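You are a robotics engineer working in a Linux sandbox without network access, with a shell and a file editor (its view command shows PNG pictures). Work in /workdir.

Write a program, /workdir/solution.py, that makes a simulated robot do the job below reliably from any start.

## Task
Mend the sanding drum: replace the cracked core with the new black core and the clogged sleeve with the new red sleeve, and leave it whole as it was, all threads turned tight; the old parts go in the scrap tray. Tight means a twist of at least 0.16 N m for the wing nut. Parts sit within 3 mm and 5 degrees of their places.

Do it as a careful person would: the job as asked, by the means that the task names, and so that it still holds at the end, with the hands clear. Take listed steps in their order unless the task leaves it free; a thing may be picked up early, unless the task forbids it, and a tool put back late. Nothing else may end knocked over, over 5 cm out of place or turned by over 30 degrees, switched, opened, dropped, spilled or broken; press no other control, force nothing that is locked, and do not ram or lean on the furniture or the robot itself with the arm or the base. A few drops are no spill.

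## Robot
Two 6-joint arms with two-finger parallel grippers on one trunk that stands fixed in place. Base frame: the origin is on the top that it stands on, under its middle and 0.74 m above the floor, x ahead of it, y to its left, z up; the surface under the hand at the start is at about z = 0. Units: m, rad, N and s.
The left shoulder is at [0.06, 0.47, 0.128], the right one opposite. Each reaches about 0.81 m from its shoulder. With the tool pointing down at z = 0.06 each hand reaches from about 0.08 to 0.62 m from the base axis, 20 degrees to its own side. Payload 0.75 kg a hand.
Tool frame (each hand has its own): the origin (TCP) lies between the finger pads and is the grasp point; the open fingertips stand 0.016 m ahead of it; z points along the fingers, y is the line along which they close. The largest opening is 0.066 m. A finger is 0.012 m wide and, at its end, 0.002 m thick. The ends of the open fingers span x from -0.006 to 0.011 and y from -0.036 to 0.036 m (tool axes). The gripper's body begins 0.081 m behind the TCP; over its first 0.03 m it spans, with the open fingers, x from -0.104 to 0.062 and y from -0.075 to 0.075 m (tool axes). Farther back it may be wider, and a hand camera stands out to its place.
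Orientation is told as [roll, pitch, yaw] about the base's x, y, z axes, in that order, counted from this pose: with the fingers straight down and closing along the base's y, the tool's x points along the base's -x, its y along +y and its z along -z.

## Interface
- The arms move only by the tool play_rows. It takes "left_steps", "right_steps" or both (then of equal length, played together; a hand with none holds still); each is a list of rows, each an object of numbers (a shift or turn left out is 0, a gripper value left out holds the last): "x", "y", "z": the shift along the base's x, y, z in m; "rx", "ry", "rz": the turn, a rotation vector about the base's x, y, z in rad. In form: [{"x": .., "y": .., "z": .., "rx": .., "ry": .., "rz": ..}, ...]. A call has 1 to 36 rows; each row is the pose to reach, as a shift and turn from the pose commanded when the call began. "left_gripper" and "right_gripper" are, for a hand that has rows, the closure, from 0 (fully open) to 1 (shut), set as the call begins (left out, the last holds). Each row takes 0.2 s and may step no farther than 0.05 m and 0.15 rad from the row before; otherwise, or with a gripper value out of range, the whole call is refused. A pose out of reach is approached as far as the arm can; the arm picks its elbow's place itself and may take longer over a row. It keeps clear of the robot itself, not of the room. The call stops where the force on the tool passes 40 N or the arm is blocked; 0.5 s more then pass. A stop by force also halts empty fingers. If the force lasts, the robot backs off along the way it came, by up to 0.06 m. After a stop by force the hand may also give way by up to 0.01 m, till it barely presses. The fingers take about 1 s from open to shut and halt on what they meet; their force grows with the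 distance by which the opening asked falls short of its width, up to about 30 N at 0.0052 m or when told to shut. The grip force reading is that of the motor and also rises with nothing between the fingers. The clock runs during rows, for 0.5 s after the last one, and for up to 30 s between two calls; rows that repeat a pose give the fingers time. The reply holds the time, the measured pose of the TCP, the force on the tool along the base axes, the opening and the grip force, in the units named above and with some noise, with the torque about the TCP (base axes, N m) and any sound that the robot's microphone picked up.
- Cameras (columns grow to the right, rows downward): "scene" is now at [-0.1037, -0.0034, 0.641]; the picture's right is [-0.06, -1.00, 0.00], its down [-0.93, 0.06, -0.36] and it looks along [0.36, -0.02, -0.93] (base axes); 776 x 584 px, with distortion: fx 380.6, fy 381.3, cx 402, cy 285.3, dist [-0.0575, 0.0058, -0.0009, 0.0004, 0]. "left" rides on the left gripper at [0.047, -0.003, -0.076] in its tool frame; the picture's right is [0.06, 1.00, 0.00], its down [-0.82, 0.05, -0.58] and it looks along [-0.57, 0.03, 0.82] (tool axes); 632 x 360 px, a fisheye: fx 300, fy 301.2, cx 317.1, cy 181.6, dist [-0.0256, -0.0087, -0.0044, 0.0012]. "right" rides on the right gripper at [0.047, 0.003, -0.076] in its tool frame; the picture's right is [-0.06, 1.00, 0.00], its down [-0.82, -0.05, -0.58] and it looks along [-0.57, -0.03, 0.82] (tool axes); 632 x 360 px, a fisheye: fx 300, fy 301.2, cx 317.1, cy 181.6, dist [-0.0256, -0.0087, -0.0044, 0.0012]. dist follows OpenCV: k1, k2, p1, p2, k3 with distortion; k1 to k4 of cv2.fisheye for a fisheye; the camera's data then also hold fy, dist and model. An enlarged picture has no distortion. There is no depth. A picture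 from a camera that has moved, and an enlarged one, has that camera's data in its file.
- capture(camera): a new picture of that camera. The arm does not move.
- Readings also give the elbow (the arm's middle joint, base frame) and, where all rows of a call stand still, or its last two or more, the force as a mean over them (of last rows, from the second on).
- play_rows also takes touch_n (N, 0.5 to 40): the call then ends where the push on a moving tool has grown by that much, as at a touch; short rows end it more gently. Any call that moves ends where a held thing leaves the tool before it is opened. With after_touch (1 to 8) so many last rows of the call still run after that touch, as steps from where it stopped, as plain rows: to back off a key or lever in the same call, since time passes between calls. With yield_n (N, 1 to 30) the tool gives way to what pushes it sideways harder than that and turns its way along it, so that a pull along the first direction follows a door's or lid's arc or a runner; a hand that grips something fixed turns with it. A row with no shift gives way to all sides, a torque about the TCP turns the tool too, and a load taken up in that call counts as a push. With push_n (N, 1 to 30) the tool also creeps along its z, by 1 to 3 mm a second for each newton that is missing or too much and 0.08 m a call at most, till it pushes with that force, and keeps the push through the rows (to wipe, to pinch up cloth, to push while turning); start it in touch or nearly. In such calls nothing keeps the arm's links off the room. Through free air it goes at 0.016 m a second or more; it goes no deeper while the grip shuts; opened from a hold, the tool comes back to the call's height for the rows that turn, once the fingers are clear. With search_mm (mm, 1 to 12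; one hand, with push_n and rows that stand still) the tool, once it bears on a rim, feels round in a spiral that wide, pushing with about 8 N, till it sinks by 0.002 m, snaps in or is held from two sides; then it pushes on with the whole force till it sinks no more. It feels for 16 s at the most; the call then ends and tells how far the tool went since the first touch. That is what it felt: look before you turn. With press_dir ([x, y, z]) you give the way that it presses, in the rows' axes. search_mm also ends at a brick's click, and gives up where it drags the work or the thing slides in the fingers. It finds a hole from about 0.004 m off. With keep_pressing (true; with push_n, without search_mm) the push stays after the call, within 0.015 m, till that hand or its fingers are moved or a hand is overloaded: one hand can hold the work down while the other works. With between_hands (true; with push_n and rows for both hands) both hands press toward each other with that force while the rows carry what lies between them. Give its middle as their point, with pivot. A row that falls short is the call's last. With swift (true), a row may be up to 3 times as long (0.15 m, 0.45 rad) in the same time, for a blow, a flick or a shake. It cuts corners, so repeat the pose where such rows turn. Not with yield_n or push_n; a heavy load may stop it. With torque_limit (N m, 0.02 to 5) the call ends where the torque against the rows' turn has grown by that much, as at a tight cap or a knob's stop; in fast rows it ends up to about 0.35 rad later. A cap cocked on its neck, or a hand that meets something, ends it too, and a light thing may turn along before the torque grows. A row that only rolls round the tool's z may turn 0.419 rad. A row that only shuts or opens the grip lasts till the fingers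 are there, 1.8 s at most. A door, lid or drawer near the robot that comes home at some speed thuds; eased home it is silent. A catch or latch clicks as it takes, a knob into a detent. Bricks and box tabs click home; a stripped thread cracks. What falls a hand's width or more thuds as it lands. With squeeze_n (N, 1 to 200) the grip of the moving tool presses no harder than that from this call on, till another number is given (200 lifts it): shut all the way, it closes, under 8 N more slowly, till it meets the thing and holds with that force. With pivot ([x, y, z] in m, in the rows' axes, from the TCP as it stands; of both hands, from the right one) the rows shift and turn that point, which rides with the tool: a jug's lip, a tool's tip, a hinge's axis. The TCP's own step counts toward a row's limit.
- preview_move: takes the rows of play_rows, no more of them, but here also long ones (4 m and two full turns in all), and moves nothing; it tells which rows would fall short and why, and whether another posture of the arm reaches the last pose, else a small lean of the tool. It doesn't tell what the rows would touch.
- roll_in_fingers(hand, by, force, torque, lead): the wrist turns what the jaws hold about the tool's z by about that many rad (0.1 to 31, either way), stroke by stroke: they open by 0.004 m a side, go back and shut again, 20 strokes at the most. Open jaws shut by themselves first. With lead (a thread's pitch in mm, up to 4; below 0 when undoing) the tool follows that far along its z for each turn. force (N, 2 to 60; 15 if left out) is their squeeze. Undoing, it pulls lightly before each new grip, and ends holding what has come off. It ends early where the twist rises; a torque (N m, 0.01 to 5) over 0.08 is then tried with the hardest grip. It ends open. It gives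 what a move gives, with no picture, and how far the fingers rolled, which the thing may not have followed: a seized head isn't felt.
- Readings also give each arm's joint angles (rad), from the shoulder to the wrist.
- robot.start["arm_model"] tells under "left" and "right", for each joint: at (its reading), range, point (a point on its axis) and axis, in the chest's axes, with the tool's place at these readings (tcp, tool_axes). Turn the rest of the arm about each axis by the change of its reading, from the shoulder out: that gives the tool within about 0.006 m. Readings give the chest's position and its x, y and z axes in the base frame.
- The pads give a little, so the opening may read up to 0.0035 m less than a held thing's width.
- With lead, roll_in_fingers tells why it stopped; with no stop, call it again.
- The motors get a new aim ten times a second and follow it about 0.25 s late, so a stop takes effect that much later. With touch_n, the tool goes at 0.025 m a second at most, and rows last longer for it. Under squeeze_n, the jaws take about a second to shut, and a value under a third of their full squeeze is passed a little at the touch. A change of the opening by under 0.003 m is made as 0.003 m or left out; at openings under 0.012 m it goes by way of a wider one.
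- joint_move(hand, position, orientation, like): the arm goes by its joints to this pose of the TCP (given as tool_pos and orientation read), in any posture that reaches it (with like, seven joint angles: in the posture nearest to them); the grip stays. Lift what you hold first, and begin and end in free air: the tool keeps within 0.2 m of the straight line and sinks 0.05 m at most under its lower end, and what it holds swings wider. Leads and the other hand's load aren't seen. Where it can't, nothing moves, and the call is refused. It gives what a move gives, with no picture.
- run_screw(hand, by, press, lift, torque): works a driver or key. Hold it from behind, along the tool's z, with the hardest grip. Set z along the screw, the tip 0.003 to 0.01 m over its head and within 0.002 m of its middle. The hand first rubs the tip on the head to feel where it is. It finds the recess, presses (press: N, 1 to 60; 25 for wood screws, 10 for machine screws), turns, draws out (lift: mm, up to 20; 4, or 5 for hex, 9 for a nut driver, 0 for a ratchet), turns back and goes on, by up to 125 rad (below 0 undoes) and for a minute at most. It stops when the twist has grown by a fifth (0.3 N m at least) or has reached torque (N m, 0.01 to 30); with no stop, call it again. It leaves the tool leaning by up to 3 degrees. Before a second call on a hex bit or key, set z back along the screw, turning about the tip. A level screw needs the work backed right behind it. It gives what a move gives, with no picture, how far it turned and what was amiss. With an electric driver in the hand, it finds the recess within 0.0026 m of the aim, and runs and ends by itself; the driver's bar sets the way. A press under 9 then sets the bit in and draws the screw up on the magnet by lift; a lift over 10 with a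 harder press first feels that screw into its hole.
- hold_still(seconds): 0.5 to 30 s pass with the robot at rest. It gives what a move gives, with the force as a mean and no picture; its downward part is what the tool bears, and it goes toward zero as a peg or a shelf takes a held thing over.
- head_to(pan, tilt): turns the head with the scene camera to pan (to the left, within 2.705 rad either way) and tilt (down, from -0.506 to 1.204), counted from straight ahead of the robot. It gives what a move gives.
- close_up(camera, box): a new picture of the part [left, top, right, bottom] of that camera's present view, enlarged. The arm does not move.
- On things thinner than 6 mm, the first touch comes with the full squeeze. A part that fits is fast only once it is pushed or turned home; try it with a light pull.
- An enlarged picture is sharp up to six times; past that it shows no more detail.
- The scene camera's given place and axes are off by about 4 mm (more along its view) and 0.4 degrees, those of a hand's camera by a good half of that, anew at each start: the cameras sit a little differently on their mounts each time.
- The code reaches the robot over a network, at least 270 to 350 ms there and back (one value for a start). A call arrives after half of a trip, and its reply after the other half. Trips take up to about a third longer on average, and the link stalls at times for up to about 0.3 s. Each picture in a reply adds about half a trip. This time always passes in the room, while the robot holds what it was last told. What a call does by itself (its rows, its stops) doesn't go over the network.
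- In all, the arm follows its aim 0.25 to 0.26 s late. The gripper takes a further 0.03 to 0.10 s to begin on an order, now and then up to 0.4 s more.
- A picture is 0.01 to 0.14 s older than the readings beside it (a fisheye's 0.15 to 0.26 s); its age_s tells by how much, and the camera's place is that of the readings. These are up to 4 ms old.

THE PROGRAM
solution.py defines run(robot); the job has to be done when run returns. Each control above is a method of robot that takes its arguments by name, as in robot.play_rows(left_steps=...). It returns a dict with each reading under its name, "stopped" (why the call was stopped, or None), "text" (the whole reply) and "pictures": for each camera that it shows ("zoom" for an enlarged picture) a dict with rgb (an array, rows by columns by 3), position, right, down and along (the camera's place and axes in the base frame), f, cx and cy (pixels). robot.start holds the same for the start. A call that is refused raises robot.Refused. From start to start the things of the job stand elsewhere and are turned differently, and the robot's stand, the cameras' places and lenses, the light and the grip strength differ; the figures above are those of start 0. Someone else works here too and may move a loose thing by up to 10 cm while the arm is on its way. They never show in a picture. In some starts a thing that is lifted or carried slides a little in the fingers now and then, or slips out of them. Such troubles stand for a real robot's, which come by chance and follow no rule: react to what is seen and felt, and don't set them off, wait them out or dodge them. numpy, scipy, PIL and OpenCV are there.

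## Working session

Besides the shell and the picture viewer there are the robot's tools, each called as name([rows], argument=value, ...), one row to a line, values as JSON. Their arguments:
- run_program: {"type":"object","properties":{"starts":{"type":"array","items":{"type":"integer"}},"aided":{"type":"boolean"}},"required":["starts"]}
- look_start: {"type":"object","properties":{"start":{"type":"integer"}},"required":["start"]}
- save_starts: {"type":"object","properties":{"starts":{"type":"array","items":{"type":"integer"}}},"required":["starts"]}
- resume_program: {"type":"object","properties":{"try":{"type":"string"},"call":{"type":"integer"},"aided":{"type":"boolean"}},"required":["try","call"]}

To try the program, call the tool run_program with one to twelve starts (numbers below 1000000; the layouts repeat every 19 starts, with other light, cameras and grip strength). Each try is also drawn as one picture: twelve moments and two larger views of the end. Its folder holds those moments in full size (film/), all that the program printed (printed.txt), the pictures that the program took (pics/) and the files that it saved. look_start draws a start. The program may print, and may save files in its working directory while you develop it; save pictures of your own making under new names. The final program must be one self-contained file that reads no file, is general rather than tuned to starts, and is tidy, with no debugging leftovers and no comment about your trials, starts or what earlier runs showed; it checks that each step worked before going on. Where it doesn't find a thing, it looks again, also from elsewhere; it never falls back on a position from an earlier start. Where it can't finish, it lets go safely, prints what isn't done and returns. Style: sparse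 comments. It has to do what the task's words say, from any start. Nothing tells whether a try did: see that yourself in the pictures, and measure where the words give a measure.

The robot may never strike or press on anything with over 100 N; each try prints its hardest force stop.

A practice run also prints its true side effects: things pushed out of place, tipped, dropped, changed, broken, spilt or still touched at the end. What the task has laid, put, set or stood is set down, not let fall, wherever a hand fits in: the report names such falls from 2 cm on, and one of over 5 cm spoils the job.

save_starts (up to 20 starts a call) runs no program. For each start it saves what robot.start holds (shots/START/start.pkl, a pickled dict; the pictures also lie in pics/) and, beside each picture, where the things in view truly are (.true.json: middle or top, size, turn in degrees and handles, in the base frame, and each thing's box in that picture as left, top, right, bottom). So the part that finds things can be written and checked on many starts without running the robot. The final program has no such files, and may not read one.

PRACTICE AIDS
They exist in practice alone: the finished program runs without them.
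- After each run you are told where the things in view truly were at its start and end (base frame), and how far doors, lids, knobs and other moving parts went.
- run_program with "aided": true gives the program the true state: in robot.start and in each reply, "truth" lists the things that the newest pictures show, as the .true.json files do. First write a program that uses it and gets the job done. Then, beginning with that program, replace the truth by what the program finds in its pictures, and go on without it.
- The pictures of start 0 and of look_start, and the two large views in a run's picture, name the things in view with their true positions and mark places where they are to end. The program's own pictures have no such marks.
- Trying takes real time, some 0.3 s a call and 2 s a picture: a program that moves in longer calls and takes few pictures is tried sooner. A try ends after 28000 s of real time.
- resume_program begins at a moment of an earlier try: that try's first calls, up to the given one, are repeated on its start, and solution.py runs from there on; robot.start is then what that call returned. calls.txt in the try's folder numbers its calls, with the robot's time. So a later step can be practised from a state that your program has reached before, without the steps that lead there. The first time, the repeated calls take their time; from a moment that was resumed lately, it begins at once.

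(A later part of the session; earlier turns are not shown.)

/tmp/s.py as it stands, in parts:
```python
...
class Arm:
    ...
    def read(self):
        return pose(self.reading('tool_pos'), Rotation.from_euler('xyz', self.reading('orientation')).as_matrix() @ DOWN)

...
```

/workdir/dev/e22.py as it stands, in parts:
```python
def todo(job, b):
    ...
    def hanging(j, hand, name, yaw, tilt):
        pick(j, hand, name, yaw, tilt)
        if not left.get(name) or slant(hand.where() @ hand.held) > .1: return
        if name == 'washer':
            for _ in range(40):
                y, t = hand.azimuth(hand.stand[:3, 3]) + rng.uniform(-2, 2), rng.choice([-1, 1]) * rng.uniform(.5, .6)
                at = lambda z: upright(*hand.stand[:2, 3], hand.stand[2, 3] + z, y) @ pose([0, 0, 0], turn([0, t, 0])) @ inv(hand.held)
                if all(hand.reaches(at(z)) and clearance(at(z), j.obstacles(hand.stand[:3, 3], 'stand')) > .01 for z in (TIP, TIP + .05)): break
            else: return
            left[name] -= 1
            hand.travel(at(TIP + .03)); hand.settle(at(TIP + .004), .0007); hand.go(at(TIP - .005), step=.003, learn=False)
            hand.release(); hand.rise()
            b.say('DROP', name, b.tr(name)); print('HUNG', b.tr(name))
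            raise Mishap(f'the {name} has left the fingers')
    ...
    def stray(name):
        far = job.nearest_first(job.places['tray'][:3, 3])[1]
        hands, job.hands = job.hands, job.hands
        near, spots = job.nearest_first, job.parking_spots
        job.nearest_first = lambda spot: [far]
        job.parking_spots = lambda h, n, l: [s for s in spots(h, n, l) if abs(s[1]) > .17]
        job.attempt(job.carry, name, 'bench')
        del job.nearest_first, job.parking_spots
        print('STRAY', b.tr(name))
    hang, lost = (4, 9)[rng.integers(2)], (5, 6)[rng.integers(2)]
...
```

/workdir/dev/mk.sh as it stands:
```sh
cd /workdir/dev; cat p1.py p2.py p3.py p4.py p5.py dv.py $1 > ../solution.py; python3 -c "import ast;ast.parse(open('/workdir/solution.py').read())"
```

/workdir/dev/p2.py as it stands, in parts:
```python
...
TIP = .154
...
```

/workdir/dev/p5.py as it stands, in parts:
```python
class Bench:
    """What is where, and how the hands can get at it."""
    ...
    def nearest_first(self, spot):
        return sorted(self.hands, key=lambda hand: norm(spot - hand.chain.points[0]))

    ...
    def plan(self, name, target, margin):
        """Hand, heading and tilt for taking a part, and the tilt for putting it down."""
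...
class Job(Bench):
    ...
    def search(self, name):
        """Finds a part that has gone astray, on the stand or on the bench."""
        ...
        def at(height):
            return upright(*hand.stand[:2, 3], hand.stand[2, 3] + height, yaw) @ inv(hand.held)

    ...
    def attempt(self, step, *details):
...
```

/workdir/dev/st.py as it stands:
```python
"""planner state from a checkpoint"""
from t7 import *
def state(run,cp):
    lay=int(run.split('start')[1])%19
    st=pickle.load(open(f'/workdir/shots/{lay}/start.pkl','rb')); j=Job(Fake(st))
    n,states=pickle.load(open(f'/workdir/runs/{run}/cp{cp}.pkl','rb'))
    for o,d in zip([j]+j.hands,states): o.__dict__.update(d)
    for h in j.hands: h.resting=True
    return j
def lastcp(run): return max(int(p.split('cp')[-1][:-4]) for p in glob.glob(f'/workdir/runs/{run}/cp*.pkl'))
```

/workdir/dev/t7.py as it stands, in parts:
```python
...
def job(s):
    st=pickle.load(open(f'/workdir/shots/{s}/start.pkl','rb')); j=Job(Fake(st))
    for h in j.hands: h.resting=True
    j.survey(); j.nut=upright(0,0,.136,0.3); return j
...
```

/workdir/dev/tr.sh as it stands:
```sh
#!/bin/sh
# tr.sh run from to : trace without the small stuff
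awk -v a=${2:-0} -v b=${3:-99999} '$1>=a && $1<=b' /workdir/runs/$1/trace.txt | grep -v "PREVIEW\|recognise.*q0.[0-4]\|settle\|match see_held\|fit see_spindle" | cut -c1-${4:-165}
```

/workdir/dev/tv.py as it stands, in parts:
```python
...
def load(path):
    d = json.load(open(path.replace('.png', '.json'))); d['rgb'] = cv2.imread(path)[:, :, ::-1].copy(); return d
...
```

run_program(starts=[133,81,83,89,120,122,126,117], aided=true)

```text
start 133: the program ran to its end; ended at 267 s after 121 calls; force stops 0; side effects: none; picture: runs/050_start133/film.png
truly, at the start (base frame, m): guide wheel middle [0.2, -0.01, 0.068], turned -90.0 degrees; black core middle [0.18, 0.303, 0.025], turned 166.0 degrees; red sleeve middle [0.007, 0.253, 0.025], turned -158.0 degrees; clamp washer middle [0.2, -0.01, 0.13], turned -90.0 degrees; wing nut middle [0.2, -0.01, 0.149], turned -90.0 degrees; clogged sleeve middle [0.2, -0.01, 0.099], turned -90.0 degrees; scrap tray top [0.161, -0.278, 0.004], turned -99.0 degrees; scrap tray middle [0.161, -0.278, 0.018], turned -99.0 degrees; oil can middle [0.53, 0.52, 0.093], turned -60.0 degrees; leaflet middle [0.416, -0.065, 0.133], turned -84.0 degrees
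truly, at the end (base frame, m): guide wheel middle [0.2, -0.01, 0.068], turned -90.0 degrees; black core middle [0.18, 0.303, 0.025], turned 166.0 degrees; red sleeve middle [0.007, 0.253, 0.025], turned -158.0 degrees; clamp washer middle [0.211, -0.131, 0.006], turned -169.0 degrees; wing nut middle [0.093, -0.089, 0.012], turned -119.0 degrees; cracked core middle [0.2, -0.01, 0.099], turned -90.0 degrees; clogged sleeve middle [0.2, -0.01, 0.099], turned -90.0 degrees; scrap tray top [0.161, -0.278, 0.004], turned -99.0 degrees; scrap tray middle [0.161, -0.278, 0.018], turned -99.0 degrees; leaflet middle [0.416, -0.065, 0.133], turned -84.0 degrees; oil can middle [0.53, 0.52, 0.093], turned -60.0 degrees
FAIL 121 AttributeError("Can't get local object 'todo.<locals>.stray.<locals>.<lambda>'")

start 81: the program ran to its end; ended at 338 s after 160 calls; force stops 0; side effects: none; picture: runs/050_start81/film.png
truly, at the start (base frame, m): guide wheel middle [0.25, 0.04, 0.068], turned -90.0 degrees; black core middle [0.203, 0.162, 0.025], turned -24.0 degrees; red sleeve middle [0.352, 0.354, 0.025], turned 63.0 degrees; clamp washer middle [0.25, 0.04, 0.13], turned -90.0 degrees; wing nut middle [0.25, 0.04, 0.149], turned -90.0 degrees; clogged sleeve middle [0.25, 0.04, 0.099], turned -90.0 degrees; scrap tray top [0.178, -0.221, 0.004], turned -114.0 degrees; scrap tray middle [0.178, -0.221, 0.018], turned -114.0 degrees; leaflet middle [0.459, -0.08, 0.133], turned -81.0 degrees
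truly, at the end (base frame, m): guide wheel middle [0.25, 0.04, 0.068], turned -90.0 degrees; black core middle [0.203, 0.162, 0.025], turned -24.0 degrees; red sleeve middle [0.352, 0.354, 0.025], turned 63.0 degrees; clamp washer middle [0.205, 0.31, 0.006], turned -70.0 degrees; wing nut middle [0.084, 0.251, 0.012], turned -171.0 degrees; cracked core middle [0.249, 0.04, 0.099], turned -90.0 degrees; clogged sleeve middle [0.192, -0.191, 0.029], turned -96.0 degrees; scrap tray top [0.178, -0.221, 0.004], turned -114.0 degrees; scrap tray middle [0.178, -0.221, 0.018], turned -114.0 degrees; leaflet middle [0.459, -0.08, 0.133], turned -81.0 degrees; oil can middle [0.58, 0.57, 0.093], turned -60.0 degrees
FAIL 160 AttributeError("Can't get local object 'todo.<locals>.stray.<locals>.<lambda>'")

start 83: the program ran to its end; ended at 348 s after 163 calls; force stops 0; side effects: none; picture: runs/050_start83/film.png
truly, at the start (base frame, m): guide wheel middle [0.25, 0.09, 0.068], turned -90.0 degrees; black core middle [0.321, 0.333, 0.025], turned -32.0 degrees; red sleeve middle [0.227, 0.25, 0.025], turned -161.0 degrees; clamp washer middle [0.25, 0.09, 0.13], turned -90.0 degrees; wing nut middle [0.25, 0.09, 0.149], turned -90.0 degrees; clogged sleeve middle [0.25, 0.09, 0.099], turned -90.0 degrees; scrap tray top [0.114, -0.188, 0.004], turned -118.0 degrees; leaflet middle [0.533, 0.208, 0.133], turned -80.0 degrees
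truly, at the end (base frame, m): guide wheel middle [0.25, 0.089, 0.068], turned -88.0 degrees; black core middle [0.321, 0.333, 0.025], turned -32.0 degrees; red sleeve middle [0.227, 0.25, 0.025], turned -161.0 degrees; clamp washer middle [0.094, 0.261, 0.006], turned -107.0 degrees; wing nut middle [0.094, 0.143, 0.012], turned 6.0 degrees; cracked core middle [0.25, 0.089, 0.099], turned -87.0 degrees; clogged sleeve middle [0.132, -0.157, 0.029], turned -85.0 degrees; scrap tray top [0.114, -0.188, 0.004], turned -118.0 degrees; scrap tray middle [0.114, -0.188, 0.018], turned -118.0 degrees; oil can middle [0.58, 0.62, 0.093], turned -60.0 degrees; leaflet middle [0.533, 0.208, 0.133], turned -80.0 degrees
FAIL 163 AttributeError("Can't get local object 'todo.<locals>.stray.<locals>.<lambda>'")

start 89: the program ran to its end; ended at 319 s after 159 calls; force stops 0; side effects: none; picture: runs/050_start89/film.png
truly, at the start (base frame, m): guide wheel middle [0.3, -0.01, 0.068], turned -90.0 degrees; black core middle [0.327, 0.171, 0.025], turned 15.0 degrees; red sleeve middle [0.162, 0.253, 0.025], turned 60.0 degrees; clamp washer middle [0.3, -0.01, 0.13], turned -90.0 degrees; wing nut middle [0.3, -0.01, 0.149], turned -90.0 degrees; clogged sleeve middle [0.3, -0.01, 0.099], turned -90.0 degrees; scrap tray top [0.169, -0.286, 0.004], turned -51.0 degrees; scrap tray middle [0.169, -0.286, 0.018], turned -51.0 degrees; leaflet middle [0.597, -0.002, 0.133], turned -85.0 degrees
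truly, at the end (base frame, m): guide wheel middle [0.3, -0.011, 0.068], turned -90.0 degrees; black core middle [0.327, 0.171, 0.025], turned 15.0 degrees; red sleeve middle [0.162, 0.253, 0.025], turned 60.0 degrees; clamp washer middle [0.295, -0.218, 0.006], turned -59.0 degrees; wing nut middle [0.338, -0.244, 0.009], turned -33.0 degrees; cracked core middle [0.3, -0.011, 0.099], turned -90.0 degrees; clogged sleeve middle [0.146, -0.258, 0.029], turned -28.0 degrees; scrap tray top [0.169, -0.286, 0.004], turned -51.0 degrees; scrap tray middle [0.169, -0.286, 0.018], turned -51.0 degrees; oil can middle [0.63, 0.52, 0.093], turned -60.0 degrees
HUNG washer [ 295 -218    6] y-59.0 t0
Trying again: the washer has left the fingers.
FAIL 159 AttributeError("Can't get local object 'todo.<locals>.stray.<locals>.<lambda>'")

start 120: the program ran to its end; ended at 309 s after 151 calls; force stops 0; side effects: none; picture: runs/050_start120/film.png
truly, at the start (base frame, m): guide wheel middle [0.25, -0.06, 0.068], turned -90.0 degrees; black core middle [0.344, -0.062, 0.025], turned 26.0 degrees; red sleeve middle [0.16, 0.272, 0.025], turned -118.0 degrees; clamp washer middle [0.25, -0.06, 0.13], turned -90.0 degrees; wing nut middle [0.25, -0.06, 0.149], turned -90.0 degrees; clogged sleeve middle [0.25, -0.06, 0.099], turned -90.0 degrees; scrap tray top [0.326, -0.33, 0.004], turned -82.0 degrees; scrap tray middle [0.326, -0.33, 0.018], turned -82.0 degrees; leaflet middle [0.561, 0.006, 0.133], turned -90.0 degrees
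truly, at the end (base frame, m): guide wheel middle [0.25, -0.06, 0.068], turned -90.0 degrees; black core middle [0.344, -0.062, 0.025], turned 26.0 degrees; red sleeve middle [0.16, 0.272, 0.025], turned -118.0 degrees; clamp washer middle [0.147, -0.266, 0.006], turned -90.0 degrees; wing nut middle [0.106, -0.167, 0.012], turned -11.0 degrees; cracked core middle [0.25, -0.06, 0.099], turned -90.0 degrees; clogged sleeve middle [0.322, -0.295, 0.029], turned -50.0 degrees; scrap tray top [0.326, -0.33, 0.004], turned -82.0 degrees; scrap tray middle [0.326, -0.33, 0.018], turned -82.0 degrees; oil can middle [0.58, 0.47, 0.093], turned -60.0 degrees; leaflet middle [0.561, 0.006, 0.133], turned -90.0 degrees
FAIL 151 AttributeError("Can't get local object 'todo.<locals>.stray.<locals>.<lambda>'")

start 122: the program ran to its end; ended at 351 s after 184 calls; force stops 0; side effects: none; picture: runs/050_start122/film.png
truly, at the start (base frame, m): guide wheel middle [0.3, -0.06, 0.068], turned -90.0 degrees; black core middle [0.135, 0.053, 0.025], turned -164.0 degrees; red sleeve middle [0.277, 0.086, 0.025], turned 94.0 degrees; clamp washer middle [0.3, -0.06, 0.13], turned -90.0 degrees; wing nut middle [0.3, -0.06, 0.149], turned -90.0 degrees; clogged sleeve middle [0.3, -0.06, 0.099], turned -90.0 degrees; scrap tray top [0.356, -0.344, 0.004], turned -118.0 degrees; leaflet middle [0.542, 0.044, 0.133], turned -89.0 degrees; scrap tray middle [0.356, -0.344, 0.018], turned -118.0 degrees
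truly, at the end (base frame, m): guide wheel middle [0.3, -0.06, 0.068], turned -90.0 degrees; black core middle [0.135, 0.053, 0.025], turned -164.0 degrees; red sleeve middle [0.277, 0.086, 0.025], turned 94.0 degrees; clamp washer middle [0.167, -0.269, 0.006], turned -149.0 degrees; wing nut middle [0.151, -0.152, 0.012], turned -18.0 degrees; cracked core middle [0.3, -0.06, 0.099], turned -90.0 degrees; clogged sleeve middle [0.376, -0.314, 0.029], turned -109.0 degrees; scrap tray top [0.356, -0.344, 0.004], turned -118.0 degrees; scrap tray middle [0.356, -0.344, 0.018], turned -118.0 degrees; leaflet middle [0.542, 0.044, 0.133], turned -89.0 degrees; oil can middle [0.63, 0.47, 0.093], turned -60.0 degrees
HUNG washer [302 -61 154] y-165.0 t28
Trying again: the washer has left the fingers.
FAIL 182 AttributeError("Can't get local object 'todo.<locals>.stray.<locals>.<lambda>'")

start 126: the program ran to its end; ended at 362 s after 172 calls; force stops 0; side effects: none; picture: runs/050_start126/film.png
truly, at the start (base frame, m): guide wheel middle [0.3, 0.04, 0.068], turned -90.0 degrees; black core middle [0.194, 0.11, 0.025], turned 25.0 degrees; red sleeve middle [0.363, 0.178, 0.025], turned 21.0 degrees; clamp washer middle [0.3, 0.04, 0.13], turned -90.0 degrees; wing nut middle [0.3, 0.04, 0.149], turned -90.0 degrees; clogged sleeve middle [0.3, 0.04, 0.099], turned -90.0 degrees; scrap tray top [0.257, -0.167, 0.004], turned -86.0 degrees; leaflet middle [0.548, 0.064, 0.133], turned -85.0 degrees; scrap tray middle [0.257, -0.167, 0.018], turned -86.0 degrees
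truly, at the end (base frame, m): guide wheel middle [0.3, 0.04, 0.068], turned -89.0 degrees; black core middle [0.194, 0.11, 0.025], turned 25.0 degrees; red sleeve middle [0.363, 0.178, 0.025], turned 21.0 degrees; clamp washer middle [0.231, 0.328, 0.006], turned 43.0 degrees; wing nut middle [0.235, 0.261, 0.012], turned 123.0 degrees; cracked core middle [0.3, 0.039, 0.099], turned -88.0 degrees; clogged sleeve middle [0.256, -0.131, 0.029], turned -66.0 degrees; scrap tray top [0.257, -0.167, 0.004], turned -86.0 degrees; scrap tray middle [0.257, -0.167, 0.018], turned -86.0 degrees; leaflet middle [0.548, 0.064, 0.133], turned -85.0 degrees; oil can middle [0.63, 0.57, 0.093], turned -60.0 degrees
HUNG washer [231 328   6] y43.0 t0
Trying again: the washer has left the fingers.
FAIL 172 AttributeError("Can't get local object 'todo.<locals>.stray.<locals>.<lambda>'")

start 117: the program ran to its end; ended at 306 s after 148 calls; force stops 0; side effects: none; picture: runs/050_start117/film.png
truly, at the start (base frame, m): guide wheel middle [0.15, 0.09, 0.068], turned -90.0 degrees; black core middle [0.201, 0.234, 0.025], turned -144.0 degrees; red sleeve middle [0.046, 0.127, 0.025], turned 147.0 degrees; clamp washer middle [0.15, 0.09, 0.13], turned -90.0 degrees; wing nut middle [0.15, 0.09, 0.149], turned -90.0 degrees; clogged sleeve middle [0.15, 0.09, 0.099], turned -90.0 degrees; scrap tray top [0.186, -0.256, 0.004], turned -60.0 degrees; leaflet middle [0.434, 0.216, 0.133], turned -84.0 degrees; oil can middle [0.48, 0.62, 0.093], turned -60.0 degrees; scrap tray middle [0.186, -0.256, 0.018], turned -60.0 degrees
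truly, at the end (base frame, m): guide wheel middle [0.15, 0.09, 0.068], turned -90.0 degrees; black core middle [0.201, 0.234, 0.025], turned -144.0 degrees; red sleeve middle [0.046, 0.127, 0.025], turned 147.0 degrees; clamp washer middle [0.229, 0.348, 0.006], turned -50.0 degrees; wing nut middle [0.088, 0.25, 0.012], turned -170.0 degrees; cracked core middle [0.15, 0.09, 0.099], turned -90.0 degrees; clogged sleeve middle [0.15, 0.09, 0.099], turned -90.0 degrees; scrap tray top [0.186, -0.256, 0.004], turned -60.0 degrees; leaflet middle [0.434, 0.216, 0.133], turned -84.0 degrees; scrap tray middle [0.186, -0.256, 0.018], turned -60.0 degrees; oil can middle [0.48, 0.62, 0.093], turned -60.0 degrees
Trying again: the washer has left the fingers.
FAIL 148 AttributeError("Can't get local object 'todo.<locals>.stray.<locals>.<lambda>'")
```

```bash
cd /workdir/dev; python3 - <<'EOF'
s=open('e22.py').read()
a=s.index("        hands, job.hands"); b=s.index("        print('STRAY'")
s=s[:a]+'''        spots = Bench.parking_spots
        Job.nearest_first = lambda j, spot: [far]
        Job.parking_spots = lambda j, h, n, l: [s for s in spots(j, h, n, l) if abs(s[1]) > .17]
        job.attempt(job.carry, name, 'bench')
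        del Job.nearest_first, Job.parking_spots
'''+s[b:]
s=s.replace("rng.uniform(.5, .6)","rng.uniform(.45, .55)").replace("at(TIP - .005)","at(TIP - .008)")
open('e22.py','w').write(s)
EOF
sh mk.sh e22.py; python3 - <<'EOF'
import sys; sys.path.insert(0,'/workdir/dev')
from st import *
for run in '050_start133','050_start81','050_start83','050_start89','050_start120','050_start122','050_start126','050_start117':
    j=state(run,sorted(int(p.split('cp')[-1][:-4]) for p in glob.glob(f'/workdir/runs/{run}/cp*.pkl'))[-2]); j.stack=['cracked core','clogged sleeve']
    far=j.nearest_first(j.places['tray'][:3,3])[1]; spots=j.parking_spots
    j.nearest_first=lambda s:[far]; j.parking_spots=lambda h,n,l:[s for s in spots(h,n,l) if abs(s[1])>.17]
    p=j.plan('clogged sleeve','bench',.003); print(run,p and (p[0].side,p[1:]))
EOF
```

```text
050_start133 ('left', (np.float64(-1.286827183049024), 0, 0))
050_start81 ('left', (np.float64(-1.1549017368047114), 0, 0))
050_start83 ('left', (np.float64(-1.1172976767897187), 0, 0))
050_start89 None
050_start120 ('left', (np.float64(-1.2237040628153026), 0.35, 0.35))
050_start122 ('left', (np.float64(-1.1507425173408727), 0.35, 0.35))
050_start126 ('left', (np.float64(-1.0610942673095822), 0, 0))
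050_start117 ('left', (np.float64(-1.3300785324164432), 0, 0))
```

run_program(starts=[133,81,83,89,120,122,126,117], aided=true)

```text
start 133: the program ran to its end; ended at 1052 s after 531 calls; force stops 0; side effects: none; picture: runs/051_start133/film.png
truly, at the start (base frame, m): guide wheel middle [0.2, -0.01, 0.068], turned -90.0 degrees; black core middle [0.18, 0.303, 0.025], turned 166.0 degrees; red sleeve middle [0.007, 0.253, 0.025], turned -158.0 degrees; clamp washer middle [0.2, -0.01, 0.13], turned -90.0 degrees; wing nut middle [0.2, -0.01, 0.149], turned -90.0 degrees; clogged sleeve middle [0.2, -0.01, 0.099], turned -90.0 degrees; scrap tray top [0.161, -0.278, 0.004], turned -99.0 degrees; scrap tray middle [0.161, -0.278, 0.018], turned -99.0 degrees; oil can middle [0.53, 0.52, 0.093], turned -60.0 degrees; leaflet middle [0.416, -0.065, 0.133], turned -84.0 degrees
truly, at the end (base frame, m): guide wheel middle [0.2, -0.01, 0.068], turned -88.0 degrees; black core middle [0.2, -0.011, 0.099], turned 93.0 degrees; red sleeve middle [0.2, -0.011, 0.099], turned 173.0 degrees; clamp washer middle [0.2, -0.01, 0.13], turned -46.0 degrees; wing nut middle [0.2, -0.01, 0.149], turned -5.0 degrees; cracked core middle [0.158, -0.312, 0.029], turned -103.0 degrees; clogged sleeve middle [0.17, -0.242, 0.029], turned -169.0 degrees; scrap tray top [0.161, -0.277, 0.004], turned -99.0 degrees; oil can middle [0.53, 0.52, 0.093], turned -60.0 degrees; scrap tray middle [0.161, -0.277, 0.018], turned -99.0 degrees
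Trying again: the washer has left the fingers.
STRAY clogged sleeve [232 188  25] y-74.0 t0
HUNG washer [101  20   6] y-77.0 t0
Trying again: the washer has left the fingers.
Trying again: the washer has left the fingers.
mended 531 1048s

start 81: the program ran to its end; ended at 898 s after 455 calls; force stops 0; side effects: none; picture: runs/051_start81/film.png
truly, at the start (base frame, m): guide wheel middle [0.25, 0.04, 0.068], turned -90.0 degrees; black core middle [0.203, 0.162, 0.025], turned -24.0 degrees; red sleeve middle [0.352, 0.354, 0.025], turned 63.0 degrees; clamp washer middle [0.25, 0.04, 0.13], turned -90.0 degrees; wing nut middle [0.25, 0.04, 0.149], turned -90.0 degrees; clogged sleeve middle [0.25, 0.04, 0.099], turned -90.0 degrees; scrap tray top [0.178, -0.221, 0.004], turned -114.0 degrees; scrap tray middle [0.178, -0.221, 0.018], turned -114.0 degrees; leaflet middle [0.459, -0.08, 0.133], turned -81.0 degrees
truly, at the end (base frame, m): guide wheel middle [0.25, 0.039, 0.068], turned -91.0 degrees; black core middle [0.251, 0.04, 0.099], turned -54.0 degrees; red sleeve middle [0.251, 0.04, 0.099], turned 18.0 degrees; clamp washer middle [0.25, 0.041, 0.13], turned -78.0 degrees; wing nut middle [0.25, 0.04, 0.149], turned -152.0 degrees; cracked core middle [0.163, -0.255, 0.029], turned -97.0 degrees; clogged sleeve middle [0.193, -0.19, 0.029], turned -97.0 degrees; scrap tray top [0.179, -0.22, 0.004], turned -114.0 degrees; oil can middle [0.58, 0.57, 0.093], turned -60.0 degrees; scrap tray middle [0.179, -0.22, 0.018], turned -114.0 degrees
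STRAY cracked core [304 232  25] y-68.0 t0
HUNG washer [250  41 130] y-78.0 t0
Trying again: the washer has left the fingers.
mended 455 894s

start 83: the program ran to its end; ended at 869 s after 482 calls; force stops 0; side effects: none; picture: runs/051_start83/film.png
truly, at the start (base frame, m): guide wheel middle [0.25, 0.09, 0.068], turned -90.0 degrees; black core middle [0.321, 0.333, 0.025], turned -32.0 degrees; red sleeve middle [0.227, 0.25, 0.025], turned -161.0 degrees; clamp washer middle [0.25, 0.09, 0.13], turned -90.0 degrees; wing nut middle [0.25, 0.09, 0.149], turned -90.0 degrees; clogged sleeve middle [0.25, 0.09, 0.099], turned -90.0 degrees; scrap tray top [0.114, -0.188, 0.004], turned -118.0 degrees; leaflet middle [0.533, 0.208, 0.133], turned -80.0 degrees
truly, at the end (base frame, m): guide wheel middle [0.25, 0.09, 0.068], turned -90.0 degrees; black core middle [0.25, 0.089, 0.099], turned -67.0 degrees; red sleeve middle [0.25, 0.089, 0.099], turned -171.0 degrees; clamp washer middle [0.254, 0.092, 0.154], turned -169.0 degrees; wing nut middle [0.094, 0.142, 0.012], turned 6.0 degrees; cracked core middle [0.096, -0.22, 0.029], turned -96.0 degrees; clogged sleeve middle [0.134, -0.153, 0.029], turned -84.0 degrees; scrap tray top [0.114, -0.186, 0.004], turned -118.0 degrees; oil can middle [0.58, 0.62, 0.093], turned -60.0 degrees; leaflet middle [0.533, 0.208, 0.133], turned -80.0 degrees
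STRAY cracked core [337 227  25] y-67.0 t0
HUNG washer [254  92 154] y-169.0 t46
Trying again: the washer has left the fingers.
TROUBLE 481 put on the washer the washer was not found

start 89: the program ran to its end; ended at 289 s after 147 calls; force stops 0; side effects: none; picture: runs/051_start89/film.png
truly, at the start (base frame, m): guide wheel middle [0.3, -0.01, 0.068], turned -90.0 degrees; black core middle [0.327, 0.171, 0.025], turned 15.0 degrees; red sleeve middle [0.162, 0.253, 0.025], turned 60.0 degrees; clamp washer middle [0.3, -0.01, 0.13], turned -90.0 degrees; wing nut middle [0.3, -0.01, 0.149], turned -90.0 degrees; clogged sleeve middle [0.3, -0.01, 0.099], turned -90.0 degrees; scrap tray top [0.169, -0.286, 0.004], turned -51.0 degrees; scrap tray middle [0.169, -0.286, 0.018], turned -51.0 degrees; leaflet middle [0.597, -0.002, 0.133], turned -85.0 degrees
truly, at the end (base frame, m): guide wheel middle [0.3, -0.011, 0.068], turned 74.0 degrees; black core middle [0.327, 0.171, 0.025], turned 15.0 degrees; red sleeve middle [0.162, 0.253, 0.025], turned 60.0 degrees; clamp washer middle [0.301, -0.004, 0.179], turned 109.0 degrees; wing nut middle [0.33, -0.189, 0.012], turned 132.0 degrees; cracked core middle [0.3, -0.011, 0.099], turned 74.0 degrees; clogged sleeve middle [0.299, 0.009, 0.148], turned 70.0 degrees; scrap tray top [0.169, -0.286, 0.004], turned -51.0 degrees; scrap tray middle [0.169, -0.286, 0.018], turned -51.0 degrees; oil can middle [0.63, 0.52, 0.093], turned -60.0 degrees
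Trying again: the washer has left the fingers.
Trying again: the stand was not recognised.
Trying again: the stand was not recognised.
Trying again: the stand was not recognised.
Trying again: the stand was not recognised.
Trying again: the stand was not recognised.
Trying again: the stand was not recognised.
Trying again: the stand was not recognised.
TROUBLE 146 take off the washer it failed again and again

start 120: the program ran to its end; ended at 838 s after 479 calls; force stops 0; side effects: drum washer on the floor; picture: runs/051_start120/film.png
truly, at the start (base frame, m): guide wheel middle [0.25, -0.06, 0.068], turned -90.0 degrees; black core middle [0.344, -0.062, 0.025], turned 26.0 degrees; red sleeve middle [0.16, 0.272, 0.025], turned -118.0 degrees; clamp washer middle [0.25, -0.06, 0.13], turned -90.0 degrees; wing nut middle [0.25, -0.06, 0.149], turned -90.0 degrees; clogged sleeve middle [0.25, -0.06, 0.099], turned -90.0 degrees; scrap tray top [0.326, -0.33, 0.004], turned -82.0 degrees; scrap tray middle [0.326, -0.33, 0.018], turned -82.0 degrees; leaflet middle [0.561, 0.006, 0.133], turned -90.0 degrees
truly, at the end (base frame, m): guide wheel middle [0.25, -0.06, 0.068], turned -88.0 degrees; black core middle [0.25, -0.061, 0.099], turned 80.0 degrees; red sleeve middle [0.25, -0.061, 0.099], turned -142.0 degrees; clamp washer middle [-1.02, 12.714, -0.714], turned 90.0 degrees; wing nut middle [0.106, -0.168, 0.012], turned -11.0 degrees; cracked core middle [0.331, -0.368, 0.029], turned -110.0 degrees; clogged sleeve middle [0.323, -0.295, 0.029], turned -64.0 degrees; scrap tray top [0.326, -0.33, 0.004], turned -82.0 degrees; scrap tray middle [0.326, -0.33, 0.018], turned -82.0 degrees; oil can middle [0.58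, 0.47, 0.093], turned -60.0 degrees
STRAY cracked core [290 192  25] y-68.0 t0
Trying again: the cracked core does not go on.
HUNG washer [ 140 2411 -714] y-84.0 t90
Trying again: the washer has left the fingers.
TROUBLE 478 put on the washer the washer was not found

start 122: the program ran to its end; ended at 853 s after 442 calls; force stops 0; side effects: none; picture: runs/051_start122/film.png
truly, at the start (base frame, m): guide wheel middle [0.3, -0.06, 0.068], turned -90.0 degrees; black core middle [0.135, 0.053, 0.025], turned -164.0 degrees; red sleeve middle [0.277, 0.086, 0.025], turned 94.0 degrees; clamp washer middle [0.3, -0.06, 0.13], turned -90.0 degrees; wing nut middle [0.3, -0.06, 0.149], turned -90.0 degrees; clogged sleeve middle [0.3, -0.06, 0.099], turned -90.0 degrees; scrap tray top [0.356, -0.344, 0.004], turned -118.0 degrees; leaflet middle [0.542, 0.044, 0.133], turned -89.0 degrees; scrap tray middle [0.356, -0.344, 0.018], turned -118.0 degrees
truly, at the end (base frame, m): guide wheel middle [0.299, -0.06, 0.068], turned -91.0 degrees; black core middle [0.3, -0.06, 0.099], turned 117.0 degrees; red sleeve middle [0.3, -0.06, 0.099], turned 88.0 degrees; clamp washer middle [0.3, -0.06, 0.13], turned -170.0 degrees; wing nut middle [0.3, -0.06, 0.149], turned -28.0 degrees; cracked core middle [0.337, -0.381, 0.029], turned -134.0 degrees; clogged sleeve middle [0.376, -0.315, 0.029], turned -93.0 degrees; scrap tray top [0.356, -0.344, 0.004], turned -118.0 degrees; scrap tray middle [0.356, -0.344, 0.018], turned -118.0 degrees; oil can middle [0.63, 0.47, 0.093], turned -60.0 degrees
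HUNG washer [300 -60 130] y-172.0 t0
Trying again: the washer has left the fingers.
STRAY cracked core [174 186  25] y-93.0 t0
mended 440 849s

start 126: the program ran to its end; ended at 984 s after 491 calls; force stops 0; side effects: none; picture: runs/051_start126/film.png
truly, at the start (base frame, m): guide wheel middle [0.3, 0.04, 0.068], turned -90.0 degrees; black core middle [0.194, 0.11, 0.025], turned 25.0 degrees; red sleeve middle [0.363, 0.178, 0.025], turned 21.0 degrees; clamp washer middle [0.3, 0.04, 0.13], turned -90.0 degrees; wing nut middle [0.3, 0.04, 0.149], turned -90.0 degrees; clogged sleeve middle [0.3, 0.04, 0.099], turned -90.0 degrees; scrap tray top [0.257, -0.167, 0.004], turned -86.0 degrees; leaflet middle [0.548, 0.064, 0.133], turned -85.0 degrees; scrap tray middle [0.257, -0.167, 0.018], turned -86.0 degrees
truly, at the end (base frame, m): guide wheel middle [0.301, 0.04, 0.068], turned -90.0 degrees; black core middle [0.3, 0.041, 0.099], turned 33.0 degrees; red sleeve middle [0.3, 0.041, 0.099], turned 4.0 degrees; clamp washer middle [0.3, 0.041, 0.13], turned -17.0 degrees; wing nut middle [0.3, 0.04, 0.149], turned 29.0 degrees; cracked core middle [0.261, -0.203, 0.029], turned -61.0 degrees; clogged sleeve middle [0.255, -0.133, 0.029], turned -95.0 degrees; scrap tray top [0.258, -0.165, 0.004], turned -86.0 degrees; scrap tray middle [0.258, -0.165, 0.018], turned -86.0 degrees; oil can middle [0.63, 0.57, 0.093], turned -60.0 degrees
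HUNG washer [299  42 153] y-93.0 t30
Trying again: the washer has left the fingers.
STRAY cracked core [354 309  25] y-57.0 t0
mended 491 979s

start 117: the program ran to its end; ended at 1041 s after 537 calls; force stops 0; side effects: none; picture: runs/051_start117/film.png
truly, at the start (base frame, m): guide wheel middle [0.15, 0.09, 0.068], turned -90.0 degrees; black core middle [0.201, 0.234, 0.025], turned -144.0 degrees; red sleeve middle [0.046, 0.127, 0.025], turned 147.0 degrees; clamp washer middle [0.15, 0.09, 0.13], turned -90.0 degrees; wing nut middle [0.15, 0.09, 0.149], turned -90.0 degrees; clogged sleeve middle [0.15, 0.09, 0.099], turned -90.0 degrees; scrap tray top [0.186, -0.256, 0.004], turned -60.0 degrees; leaflet middle [0.434, 0.216, 0.133], turned -84.0 degrees; oil can middle [0.48, 0.62, 0.093], turned -60.0 degrees; scrap tray middle [0.186, -0.256, 0.018], turned -60.0 degrees
truly, at the end (base frame, m): guide wheel middle [0.15, 0.09, 0.068], turned -89.0 degrees; black core middle [0.15, 0.09, 0.099], turned -161.0 degrees; red sleeve middle [0.15, 0.09, 0.099], turned 136.0 degrees; clamp washer middle [0.15, 0.09, 0.13], turned -151.0 degrees; wing nut middle [0.15, 0.09, 0.149], turned -161.0 degrees; cracked core middle [0.205, -0.291, 0.029], turned -93.0 degrees; clogged sleeve middle [0.168, -0.226, 0.029], turned -72.0 degrees; scrap tray top [0.186, -0.256, 0.004], turned -60.0 degrees; oil can middle [0.48, 0.62, 0.093], turned -60.0 degrees; leaflet middle [0.434, 0.216, 0.133], turned -84.0 degrees; scrap tray middle [0.186, -0.256, 0.018], turned -60.0 degrees
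STRAY clogged sleeve [146 309  25] y-73.0 t0
HUNG washer [291 103   6] y152.0 t0
Trying again: the washer has left the fingers.
Trying again: the washer has left the fingers.
mended 537 1037s
```

```bash
cd /workdir/dev; ./tr.sh 051_start89 95 135 | cut -c1-185 | head -30; python3 - <<'EOF'
import pickle,numpy as np
L=pickle.load(open('/workdir/runs/051_start89/log.pkl','rb'))
for n,name,kw,r in L:
    if 103<=n<=122 and name=='play_rows':
        s='left' if 'left_steps' in kw else 'right'
        T={o['name']:o for o in r.get('truth',[]) if 'centre' in o}
        print(n,len(kw[s+'_steps']),kw.get(s+'_gripper'),r[s+'_tool_pos'],r[s+'_orientation'],r[s+'_force'],r[s+'_grip_width'],[(T[k]['centre'],T[k]['tilt'],T[k]['yaw']) for k in('clamp washer','clogged sleeve') if k in T])
EOF
echo; ./tr.sh 051_start83 370 420 | cut -c1-170 | grep -A12 DROP; ./tr.sh 051_start120 | grep -B12 -A3 "does not go on" | cut -c1-175
```

```text
95 216s     match see_part q0.89 [ 330.1 -189.9   -0.5] r[-0.  -0.  44.5] d [ 0.1  0.1 -0.5]
95 216s   see_part wing nut [ 330 -189   12] y132.0 t0
95 216s   carry wing nut [ 330 -189   12] y132.0 t0
96 219s STEP carry washer bench
98 219s   plan ('washer', 'bench', 0.003) -> right yaw 1.09 tilt 0.00 end 0.00
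100 223s     match see_stand q0.98 [301.5 -10.6  -0.8] r[ 0.2 -0.4  2.4] d [ 1.3  0.2 -1.5]
100 223s   see_stand r [300.4 -11.1  -0.7] r[0.  0.  2.4] off [ 10.  -1.  -2. -13.  -6.   9.] nut z145.2 yaw -52 n3 
108 237s   pick r [301.3 -10.9 184.1] r[-0.4  0.3 62.8] F[ -8.1 -14.5  -8.4] w0.0496 washer [301 -10 191] y70.0 t1
115 248s MISHAP carry Mishap('the washer has left the fingers') ['carry:1357', '<genexpr>:1357', 'transfer:1336', 'hanging:1502', 'go:653']
118 252s STEP carry washer bench
118 252s STEP search washer
120 255s     recognise spotted q0.97 [300.8  -5.1 173.5] r[-1.9  0.  -1.3] at [300 -11 138]
122 257s     match see_stand q0.34 [301.  -10.6  -1.8] r[ 0.9 -0.9  2.4] d [ 0.5  0.5 -1.1]
122 257s     match see_stand q0.22 [299.9 -10.8   1.8] r[ 0.8 -0.1  2.6] d [-0.6  0.3  2.5]
122 257s MISHAP see_stand Mishap('the stand was not recognised') ['see_stand:1087']
122 257s STEP carry washer bench
122 257s STEP search washer
124 259s     recognise spotted q0.97 [301.   -5.  173.5] r[ -0.9   2.2 134. ] at [300 -11 138]
126 262s     match see_stand q0.27 [300.6 -10.6  -1.2] r[ 1.  -1.4  3. ] d [ 0.1  0.5 -0.6]
126 262s     match see_stand q0.18 [301.2 -10.6  -2.1] r[ 0.2 -0.7  2.4] d [ 0.7  0.4 -1.4]
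126 262s MISHAP see_stand Mishap('the stand was not recognised') ['see_stand:1087']
126 262s STEP carry washer bench
126 262s STEP search washer
128 264s     recognise spotted q0.97 [301.   -4.9 173.3] r[-1.9  0.   0.4] at [300 -11 138]
130 266s     match see_stand q0.36 [301.3 -10.7  -2.9] r[-1.1 -1.   2.4] d [ 0.8  0.4 -2.2]
130 266s     match see_stand q0.19 [300.5 -10.8  -0.6] r[ 0.4 -0.4  3. ] d [0.  0.3 0.1]
130 266s MISHAP see_stand Mishap('the stand was not recognised') ['see_stand:1087']
130 266s STEP carry washer bench
130 266s STEP search washer
132 268s     recognise spotted q0.98 [301.1  -4.9 173.3] r[-1.9  0.  -0.1] at [300 -11 138]
103 4 None [0.3041, -0.01, 0.1665] [0.014, 0.01, 1.094] [4.9, 10.1, 0.4] 0.066 [([0.3, -0.01, 0.13], 0, 71.0), ([0.3, -0.01, 0.099], 0, 34.0)]
104 4 None [0.3049, -0.0089, 0.1562] [0.014, 0.007, 1.092] [8.0, 14.6, 3.5] 0.066 [([0.3, -0.01, 0.13], 0, 71.0), ([0.3, -0.01, 0.099], 0, 34.0)]
105 4 None [0.3044, -0.0109, 0.1408] [0.014, 0.01, 1.091] [8.2, 16.8, 2.9] 0.066 [([0.3, -0.01, 0.13], 0, 71.0), ([0.3, -0.01, 0.099], 0, 34.0)]
106 2 None [0.3043, -0.0116, 0.1404] [0.014, 0.01, 1.091] [5.5, 11.4, 0.1] 0.066 [([0.3, -0.01, 0.13], 0, 71.0), ([0.3, -0.01, 0.099], 0, 34.0)]
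107 1 1.0 [0.3032, -0.0111, 0.1409] [0.016, 0.009, 1.087] [5.8, 10.6, -0.9] 0.0496 [([0.3, -0.011, 0.13], 0, 70.0), ([0.3, -0.011, 0.099], 1, 25.0)]
108 9 None [0.3042, -0.0106, 0.2017] [0.012, 0.017, 1.094] [-8.1, -14.5, -8.4] 0.0496 [([0.301, -0.01, 0.191], 1, 70.0), ([0.301, -0.01, 0.16], 1, 25.0)]
109 10 None [0.3066, -0.0204, 0.2031] [0.003, -0.487, 1.693] [7.3, 8.8, 2.5] 0.0494 [([0.305, -0.016, 0.193], 26, 106.0), ([0.304, -0.003, 0.165], 24, 57.0)]
110 2 None [0.3011, -0.0125, 0.1919] [-0.012, -0.532, 1.705] [4.8, 6.5, 16.0] 0.0492 [([0.3, -0.007, 0.183], 14, 109.0), ([0.3, 0.002, 0.154], 14, 61.0)]
111 2 None [0.3009, -0.0128, 0.1917] [-0.015, -0.532, 1.717] [0.4, 4.0, 16.8] 0.0491 [([0.3, -0.008, 0.183], 15, 110.0), ([0.3, 0.002, 0.154], 15, 61.0)]
112 2 None [0.3017, -0.0141, 0.1915] [-0.008, -0.531, 1.71] [4.8, 9.2, 22.8] 0.0491 [([0.3, -0.009, 0.183], 16, 110.0), ([0.3, 0.001, 0.154], 16, 61.0)]
113 2 None [0.3042, -0.0214, 0.1744] [0.019, -0.488, 1.686] [0.4, 1.0, 10.1] 0.047 [([0.304, -0.016, 0.182], 15, 110.0), ([0.301, 0.001, 0.154], 16, 67.0)]
114 2 None [0.3019, -0.0238, 0.1634] [0.04, -0.457, 1.681] [-6.8, -6.7, 2.8] 0.0433 [([0.301, -0.017, 0.18], 8, 110.0), ([0.299, 0.005, 0.151], 6, 69.0)]
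115 3 None [0.3017, -0.0235, 0.1634] [0.019, -0.478, 1.693] [5.4, 8.3, 6.5] 0.0433 [([0.301, -0.018, 0.18], 9, 110.0), ([0.299, 0.005, 0.151], 7, 69.0)]
116 1 0.19393939393939397 [0.3016, -0.0244, 0.1623] [0.019, -0.477, 1.695] [3.3, 3.6, 1.7] 0.0533 [([0.301, -0.004, 0.179], 2, 109.0), ([0.299, 0.009, 0.148], 2, 70.0)]
117 4 None [0.3028, -0.0287, 0.1967] [0.026, -0.45, 1.691] [0.6, 1.0, -4.9] 0.0533 [([0.301, -0.004, 0.179], 2, 109.0), ([0.299, 0.009, 0.148], 2, 70.0)]
118 1 0.0 [0.303, -0.029, 0.1974] [0.026, -0.45, 1.691] [1.1, 1.5, -5.2] 0.066 [([0.301, -0.004, 0.179], 2, 109.0), ([0.299, 0.009, 0.148], 2, 70.0)]
119 10 None [0.292, -0.0424, 0.1956] [0.003, 0.026, 1.084] [5.4, 10.0, 3.6] 0.066 [([0.301, -0.004, 0.179], 2, 109.0), ([0.299, 0.009, 0.148], 2, 70.0)]
121 2 None [0.2908, -0.0407, 0.1979] [0.01, 0.019, 1.088] [-0.5, 1.1, -3.0] 0.066 [([0.301, -0.004, 0.179], 2, 109.0), ([0.299, 0.009, 0.148], 2, 70.0)]

177 358s   carry cracked core [290 192  25] y-68.0 t0
178 361s STEP carry cracked core tray
188 361s   plan ('cracked core', 'tray', 0.003) -> NONE
192 361s   plan ('cracked core', 'stand', 0.003) -> left yaw -0.88 tilt 0.35 end 0.35
194 376s     match see_part q1.00 [290.5 189.8   0.2] r[  0.1  -0.  -50.7] d [ 0.  -0.1  0. ]
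194 376s   see_part cracked core [290 192  25] y-68.0 t0
196 379s     match see_part q0.97 [290.7 189.8   0.1] r[  0.1   0.  -51.1] d [ 0.2  0.1 -0. ]
196 379s   see_part cracked core [290 192  25] y-68.0 t0
204 396s   pick l [289.8 190.6 172.3] r[ -0.2   0.7 -49.9] F[-0.3 -0.1 -6.6] w0.0420 cracked core [290 194 197] y-67.0 t0
207 400s   see_held l [255.2 -74.5 170.3] r[ -4.   -5.7 -69.4] F[-5.1 14.5 -6. ] w0.0420 cracked core [253 -70 196] y-87.0 t0
215 411s   see_held l [253.9 -71.3 175. ] r[ -0.2  -0.2 -70.3] F[-5.3 14.5 -5.8] w0.0420 cracked core [253 -69 201] y-88.0 t7
221 420s   see_held l [255.3 -70.2 175. ] r[ -0.1  -0.2 -69.9] F[-5.7 16.2 -7.2] w0.0421 cracked core [254 -69 201] y-87.0 t7
225 427s MISHAP thread_on Mishap('the cracked core does not go on') ['thread_on:1329']
228 431s   see_held l [151.2  88.3  62.7] r[ -0.6  -0.9 -75.3] F[ 1.1 -0.4  2.8] w0.0420 cracked core [150  89  88] y-93.0 t7
233 440s   release l [149.4  89.2   1.5] r[ -0.5  -0.9 -75.2] F[-0.5  2.9 11.9] w0.0420 cracked core [149  90  27] y-93.0 t7
238 447s     match see_part q0.98 [148.8  91.1  -0.4] r[  0.1   0.1 -75.3] d [-1.2  1.1 -0.4]
```

```bash
cd /workdir/dev; cat > t42.py <<'EOF'
import re,glob,numpy as np
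rows=[]
for p in sorted(glob.glob('/workdir/runs/0[2-5]*/trace.txt')):
    if int(p.split('/')[3][:3])<23: continue
    plan=miss=st=None; first=True
    for l in open(p):
        m=re.search(r"plan \('([a-z ]+)', '(\w+)'.* tilt (\S+)",l)
        if m: plan=m.groups()
        m=re.search(r"settle miss \[([^\]]*)\]",l)
        if m: miss=np.array(m[1].split(),float)
        m=re.search(r"  see_stand . \[([^\]]*)\]",l)
        if m: st=np.array(m[1].split(),float)
        m=re.search(r'^(\d+) \S+\s+pick . \[([^\]]*)\] r\[([^\]]*)\].* w(0\.\d+) ([a-z ]+) \[([^\]]*)\] y\S+ t(\d+)',l)
        if m and plan and m[5]=='washer' and plan[1]=='bench' and first:
            first=False
            b=np.array(m[2].split(),float); t=np.array(m[6].split(),float); dz=b[2]+6-t[2]
            rows.append((3.3-miss[2]-dz,miss[2],dz,st[2],float(plan[2]),p.split('/')[3]))
rows.sort()
print(len(rows),np.percentile([r[0] for r in rows],[0,5,25,50,75,95,100]).round(1))
for r in rows[:3]+rows[-8:]: print(np.round(r[:5],1),r[5])
EOF
python3 t42.py; grep -B4 "pick r \[301.3" ../runs/051_start89/trace.txt | cut -c1-150; grep -A14 DROP ../runs/051_start83/trace.txt | cut -c1-170
```

```text
98 219s   plan ('washer', 'bench', 0.003) -> right yaw 1.09 tilt 0.00 end 0.00
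100 223s     match see_stand q0.98 [301.5 -10.6  -0.8] r[ 0.2 -0.4  2.4] d [ 1.3  0.2 -1.5]
100 223s   see_stand r [300.4 -11.1  -0.7] r[0.  0.  2.4] off [ 10.  -1.  -2. -13.  -6.   9.] nut z145.2 yaw -52 n3 
106 233s   settle miss [ 0.9 -0.5 -1.5] r [302.7  -8.9 141.3] F[ 5.5 11.4  0.1] w0.0660 
108 237s   pick r [301.3 -10.9 184.1] r[-0.4  0.3 62.8] F[ -8.1 -14.5  -8.4] w0.0496 washer [301 -10 191] y70.0 t1
363 683s DROP washer washer [254  92 154] y-169.0 t46
363 683s MISHAP carry Mishap('the washer has left the fingers') ['carry:1357', '<genexpr>:1357', 'transfer:1336', 'hanging:1505']
363 683s STEP carry washer stand
363 683s STEP search washer
365 687s     recognise spotted q0.47 [244.   99.1 126.8] r[ 13.5   6.7 -90.4] at [245  92 138]
367 689s     match see_stand q0.62 [244.9  93.   -0. ] r[ 0.2  0.2 -0.2] d [-0.2  1.1  0.9]
367 689s     match see_stand q0.44 [245.8  92.9  -1.8] r[-0.7 -0.3 -0.1] d [ 0.7  1.  -0.8]
367 689s   see_stand l [245.3  92.6  -0. ] r[ 0.   0.  -0.2] off [ 4. -4.  5. -8. 22. 28.] nut z144.9 yaw -5 n2 
373 698s     recognise spotted q0.04 [335.8 117.6  -8.5] r[  18.7   10.4 -118.6] at [359 102   0]
374 698s     recognise spotted q0.11 [ 138.8 -134.8    0.1] r[1.2 0.4 0.6] at [ 149 -111    0]
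375 698s     recognise spotted q0.42 [ 109.1 -113.9    6.5] r[  25.2   10.7 -119.5] at [121 -96   0]
376 698s     recognise spotted q0.41 [ 167.  -145.6    3.4] r[  9.5  16.9 -73. ] at [ 184 -129    0]
377 698s     recognise spotted q0.08 [ 134.6 -160.    11.1] r[-12.5  16.2  45.1] at [ 118 -178    0]
378 698s     recognise spotted q0.12 [  99.3 -225.    10.8] r[-10.8   6.5  30.7] at [  82 -250    0]
379 698s     recognise spotted q0.13 [  80.1 -229.2    7.2] r[-4.2 19.7 43.8] at [  62 -243    0]Traceback (most recent call last):
  File "/workdir/dev/t42.py", line 17, in <module>
    rows.append((3.3-miss[2]-dz,miss[2],dz,st[2],float(plan[2]),p.split('/')[3]))
                                           ~~^^^
TypeError: 'NoneType' object is not subscriptable
```

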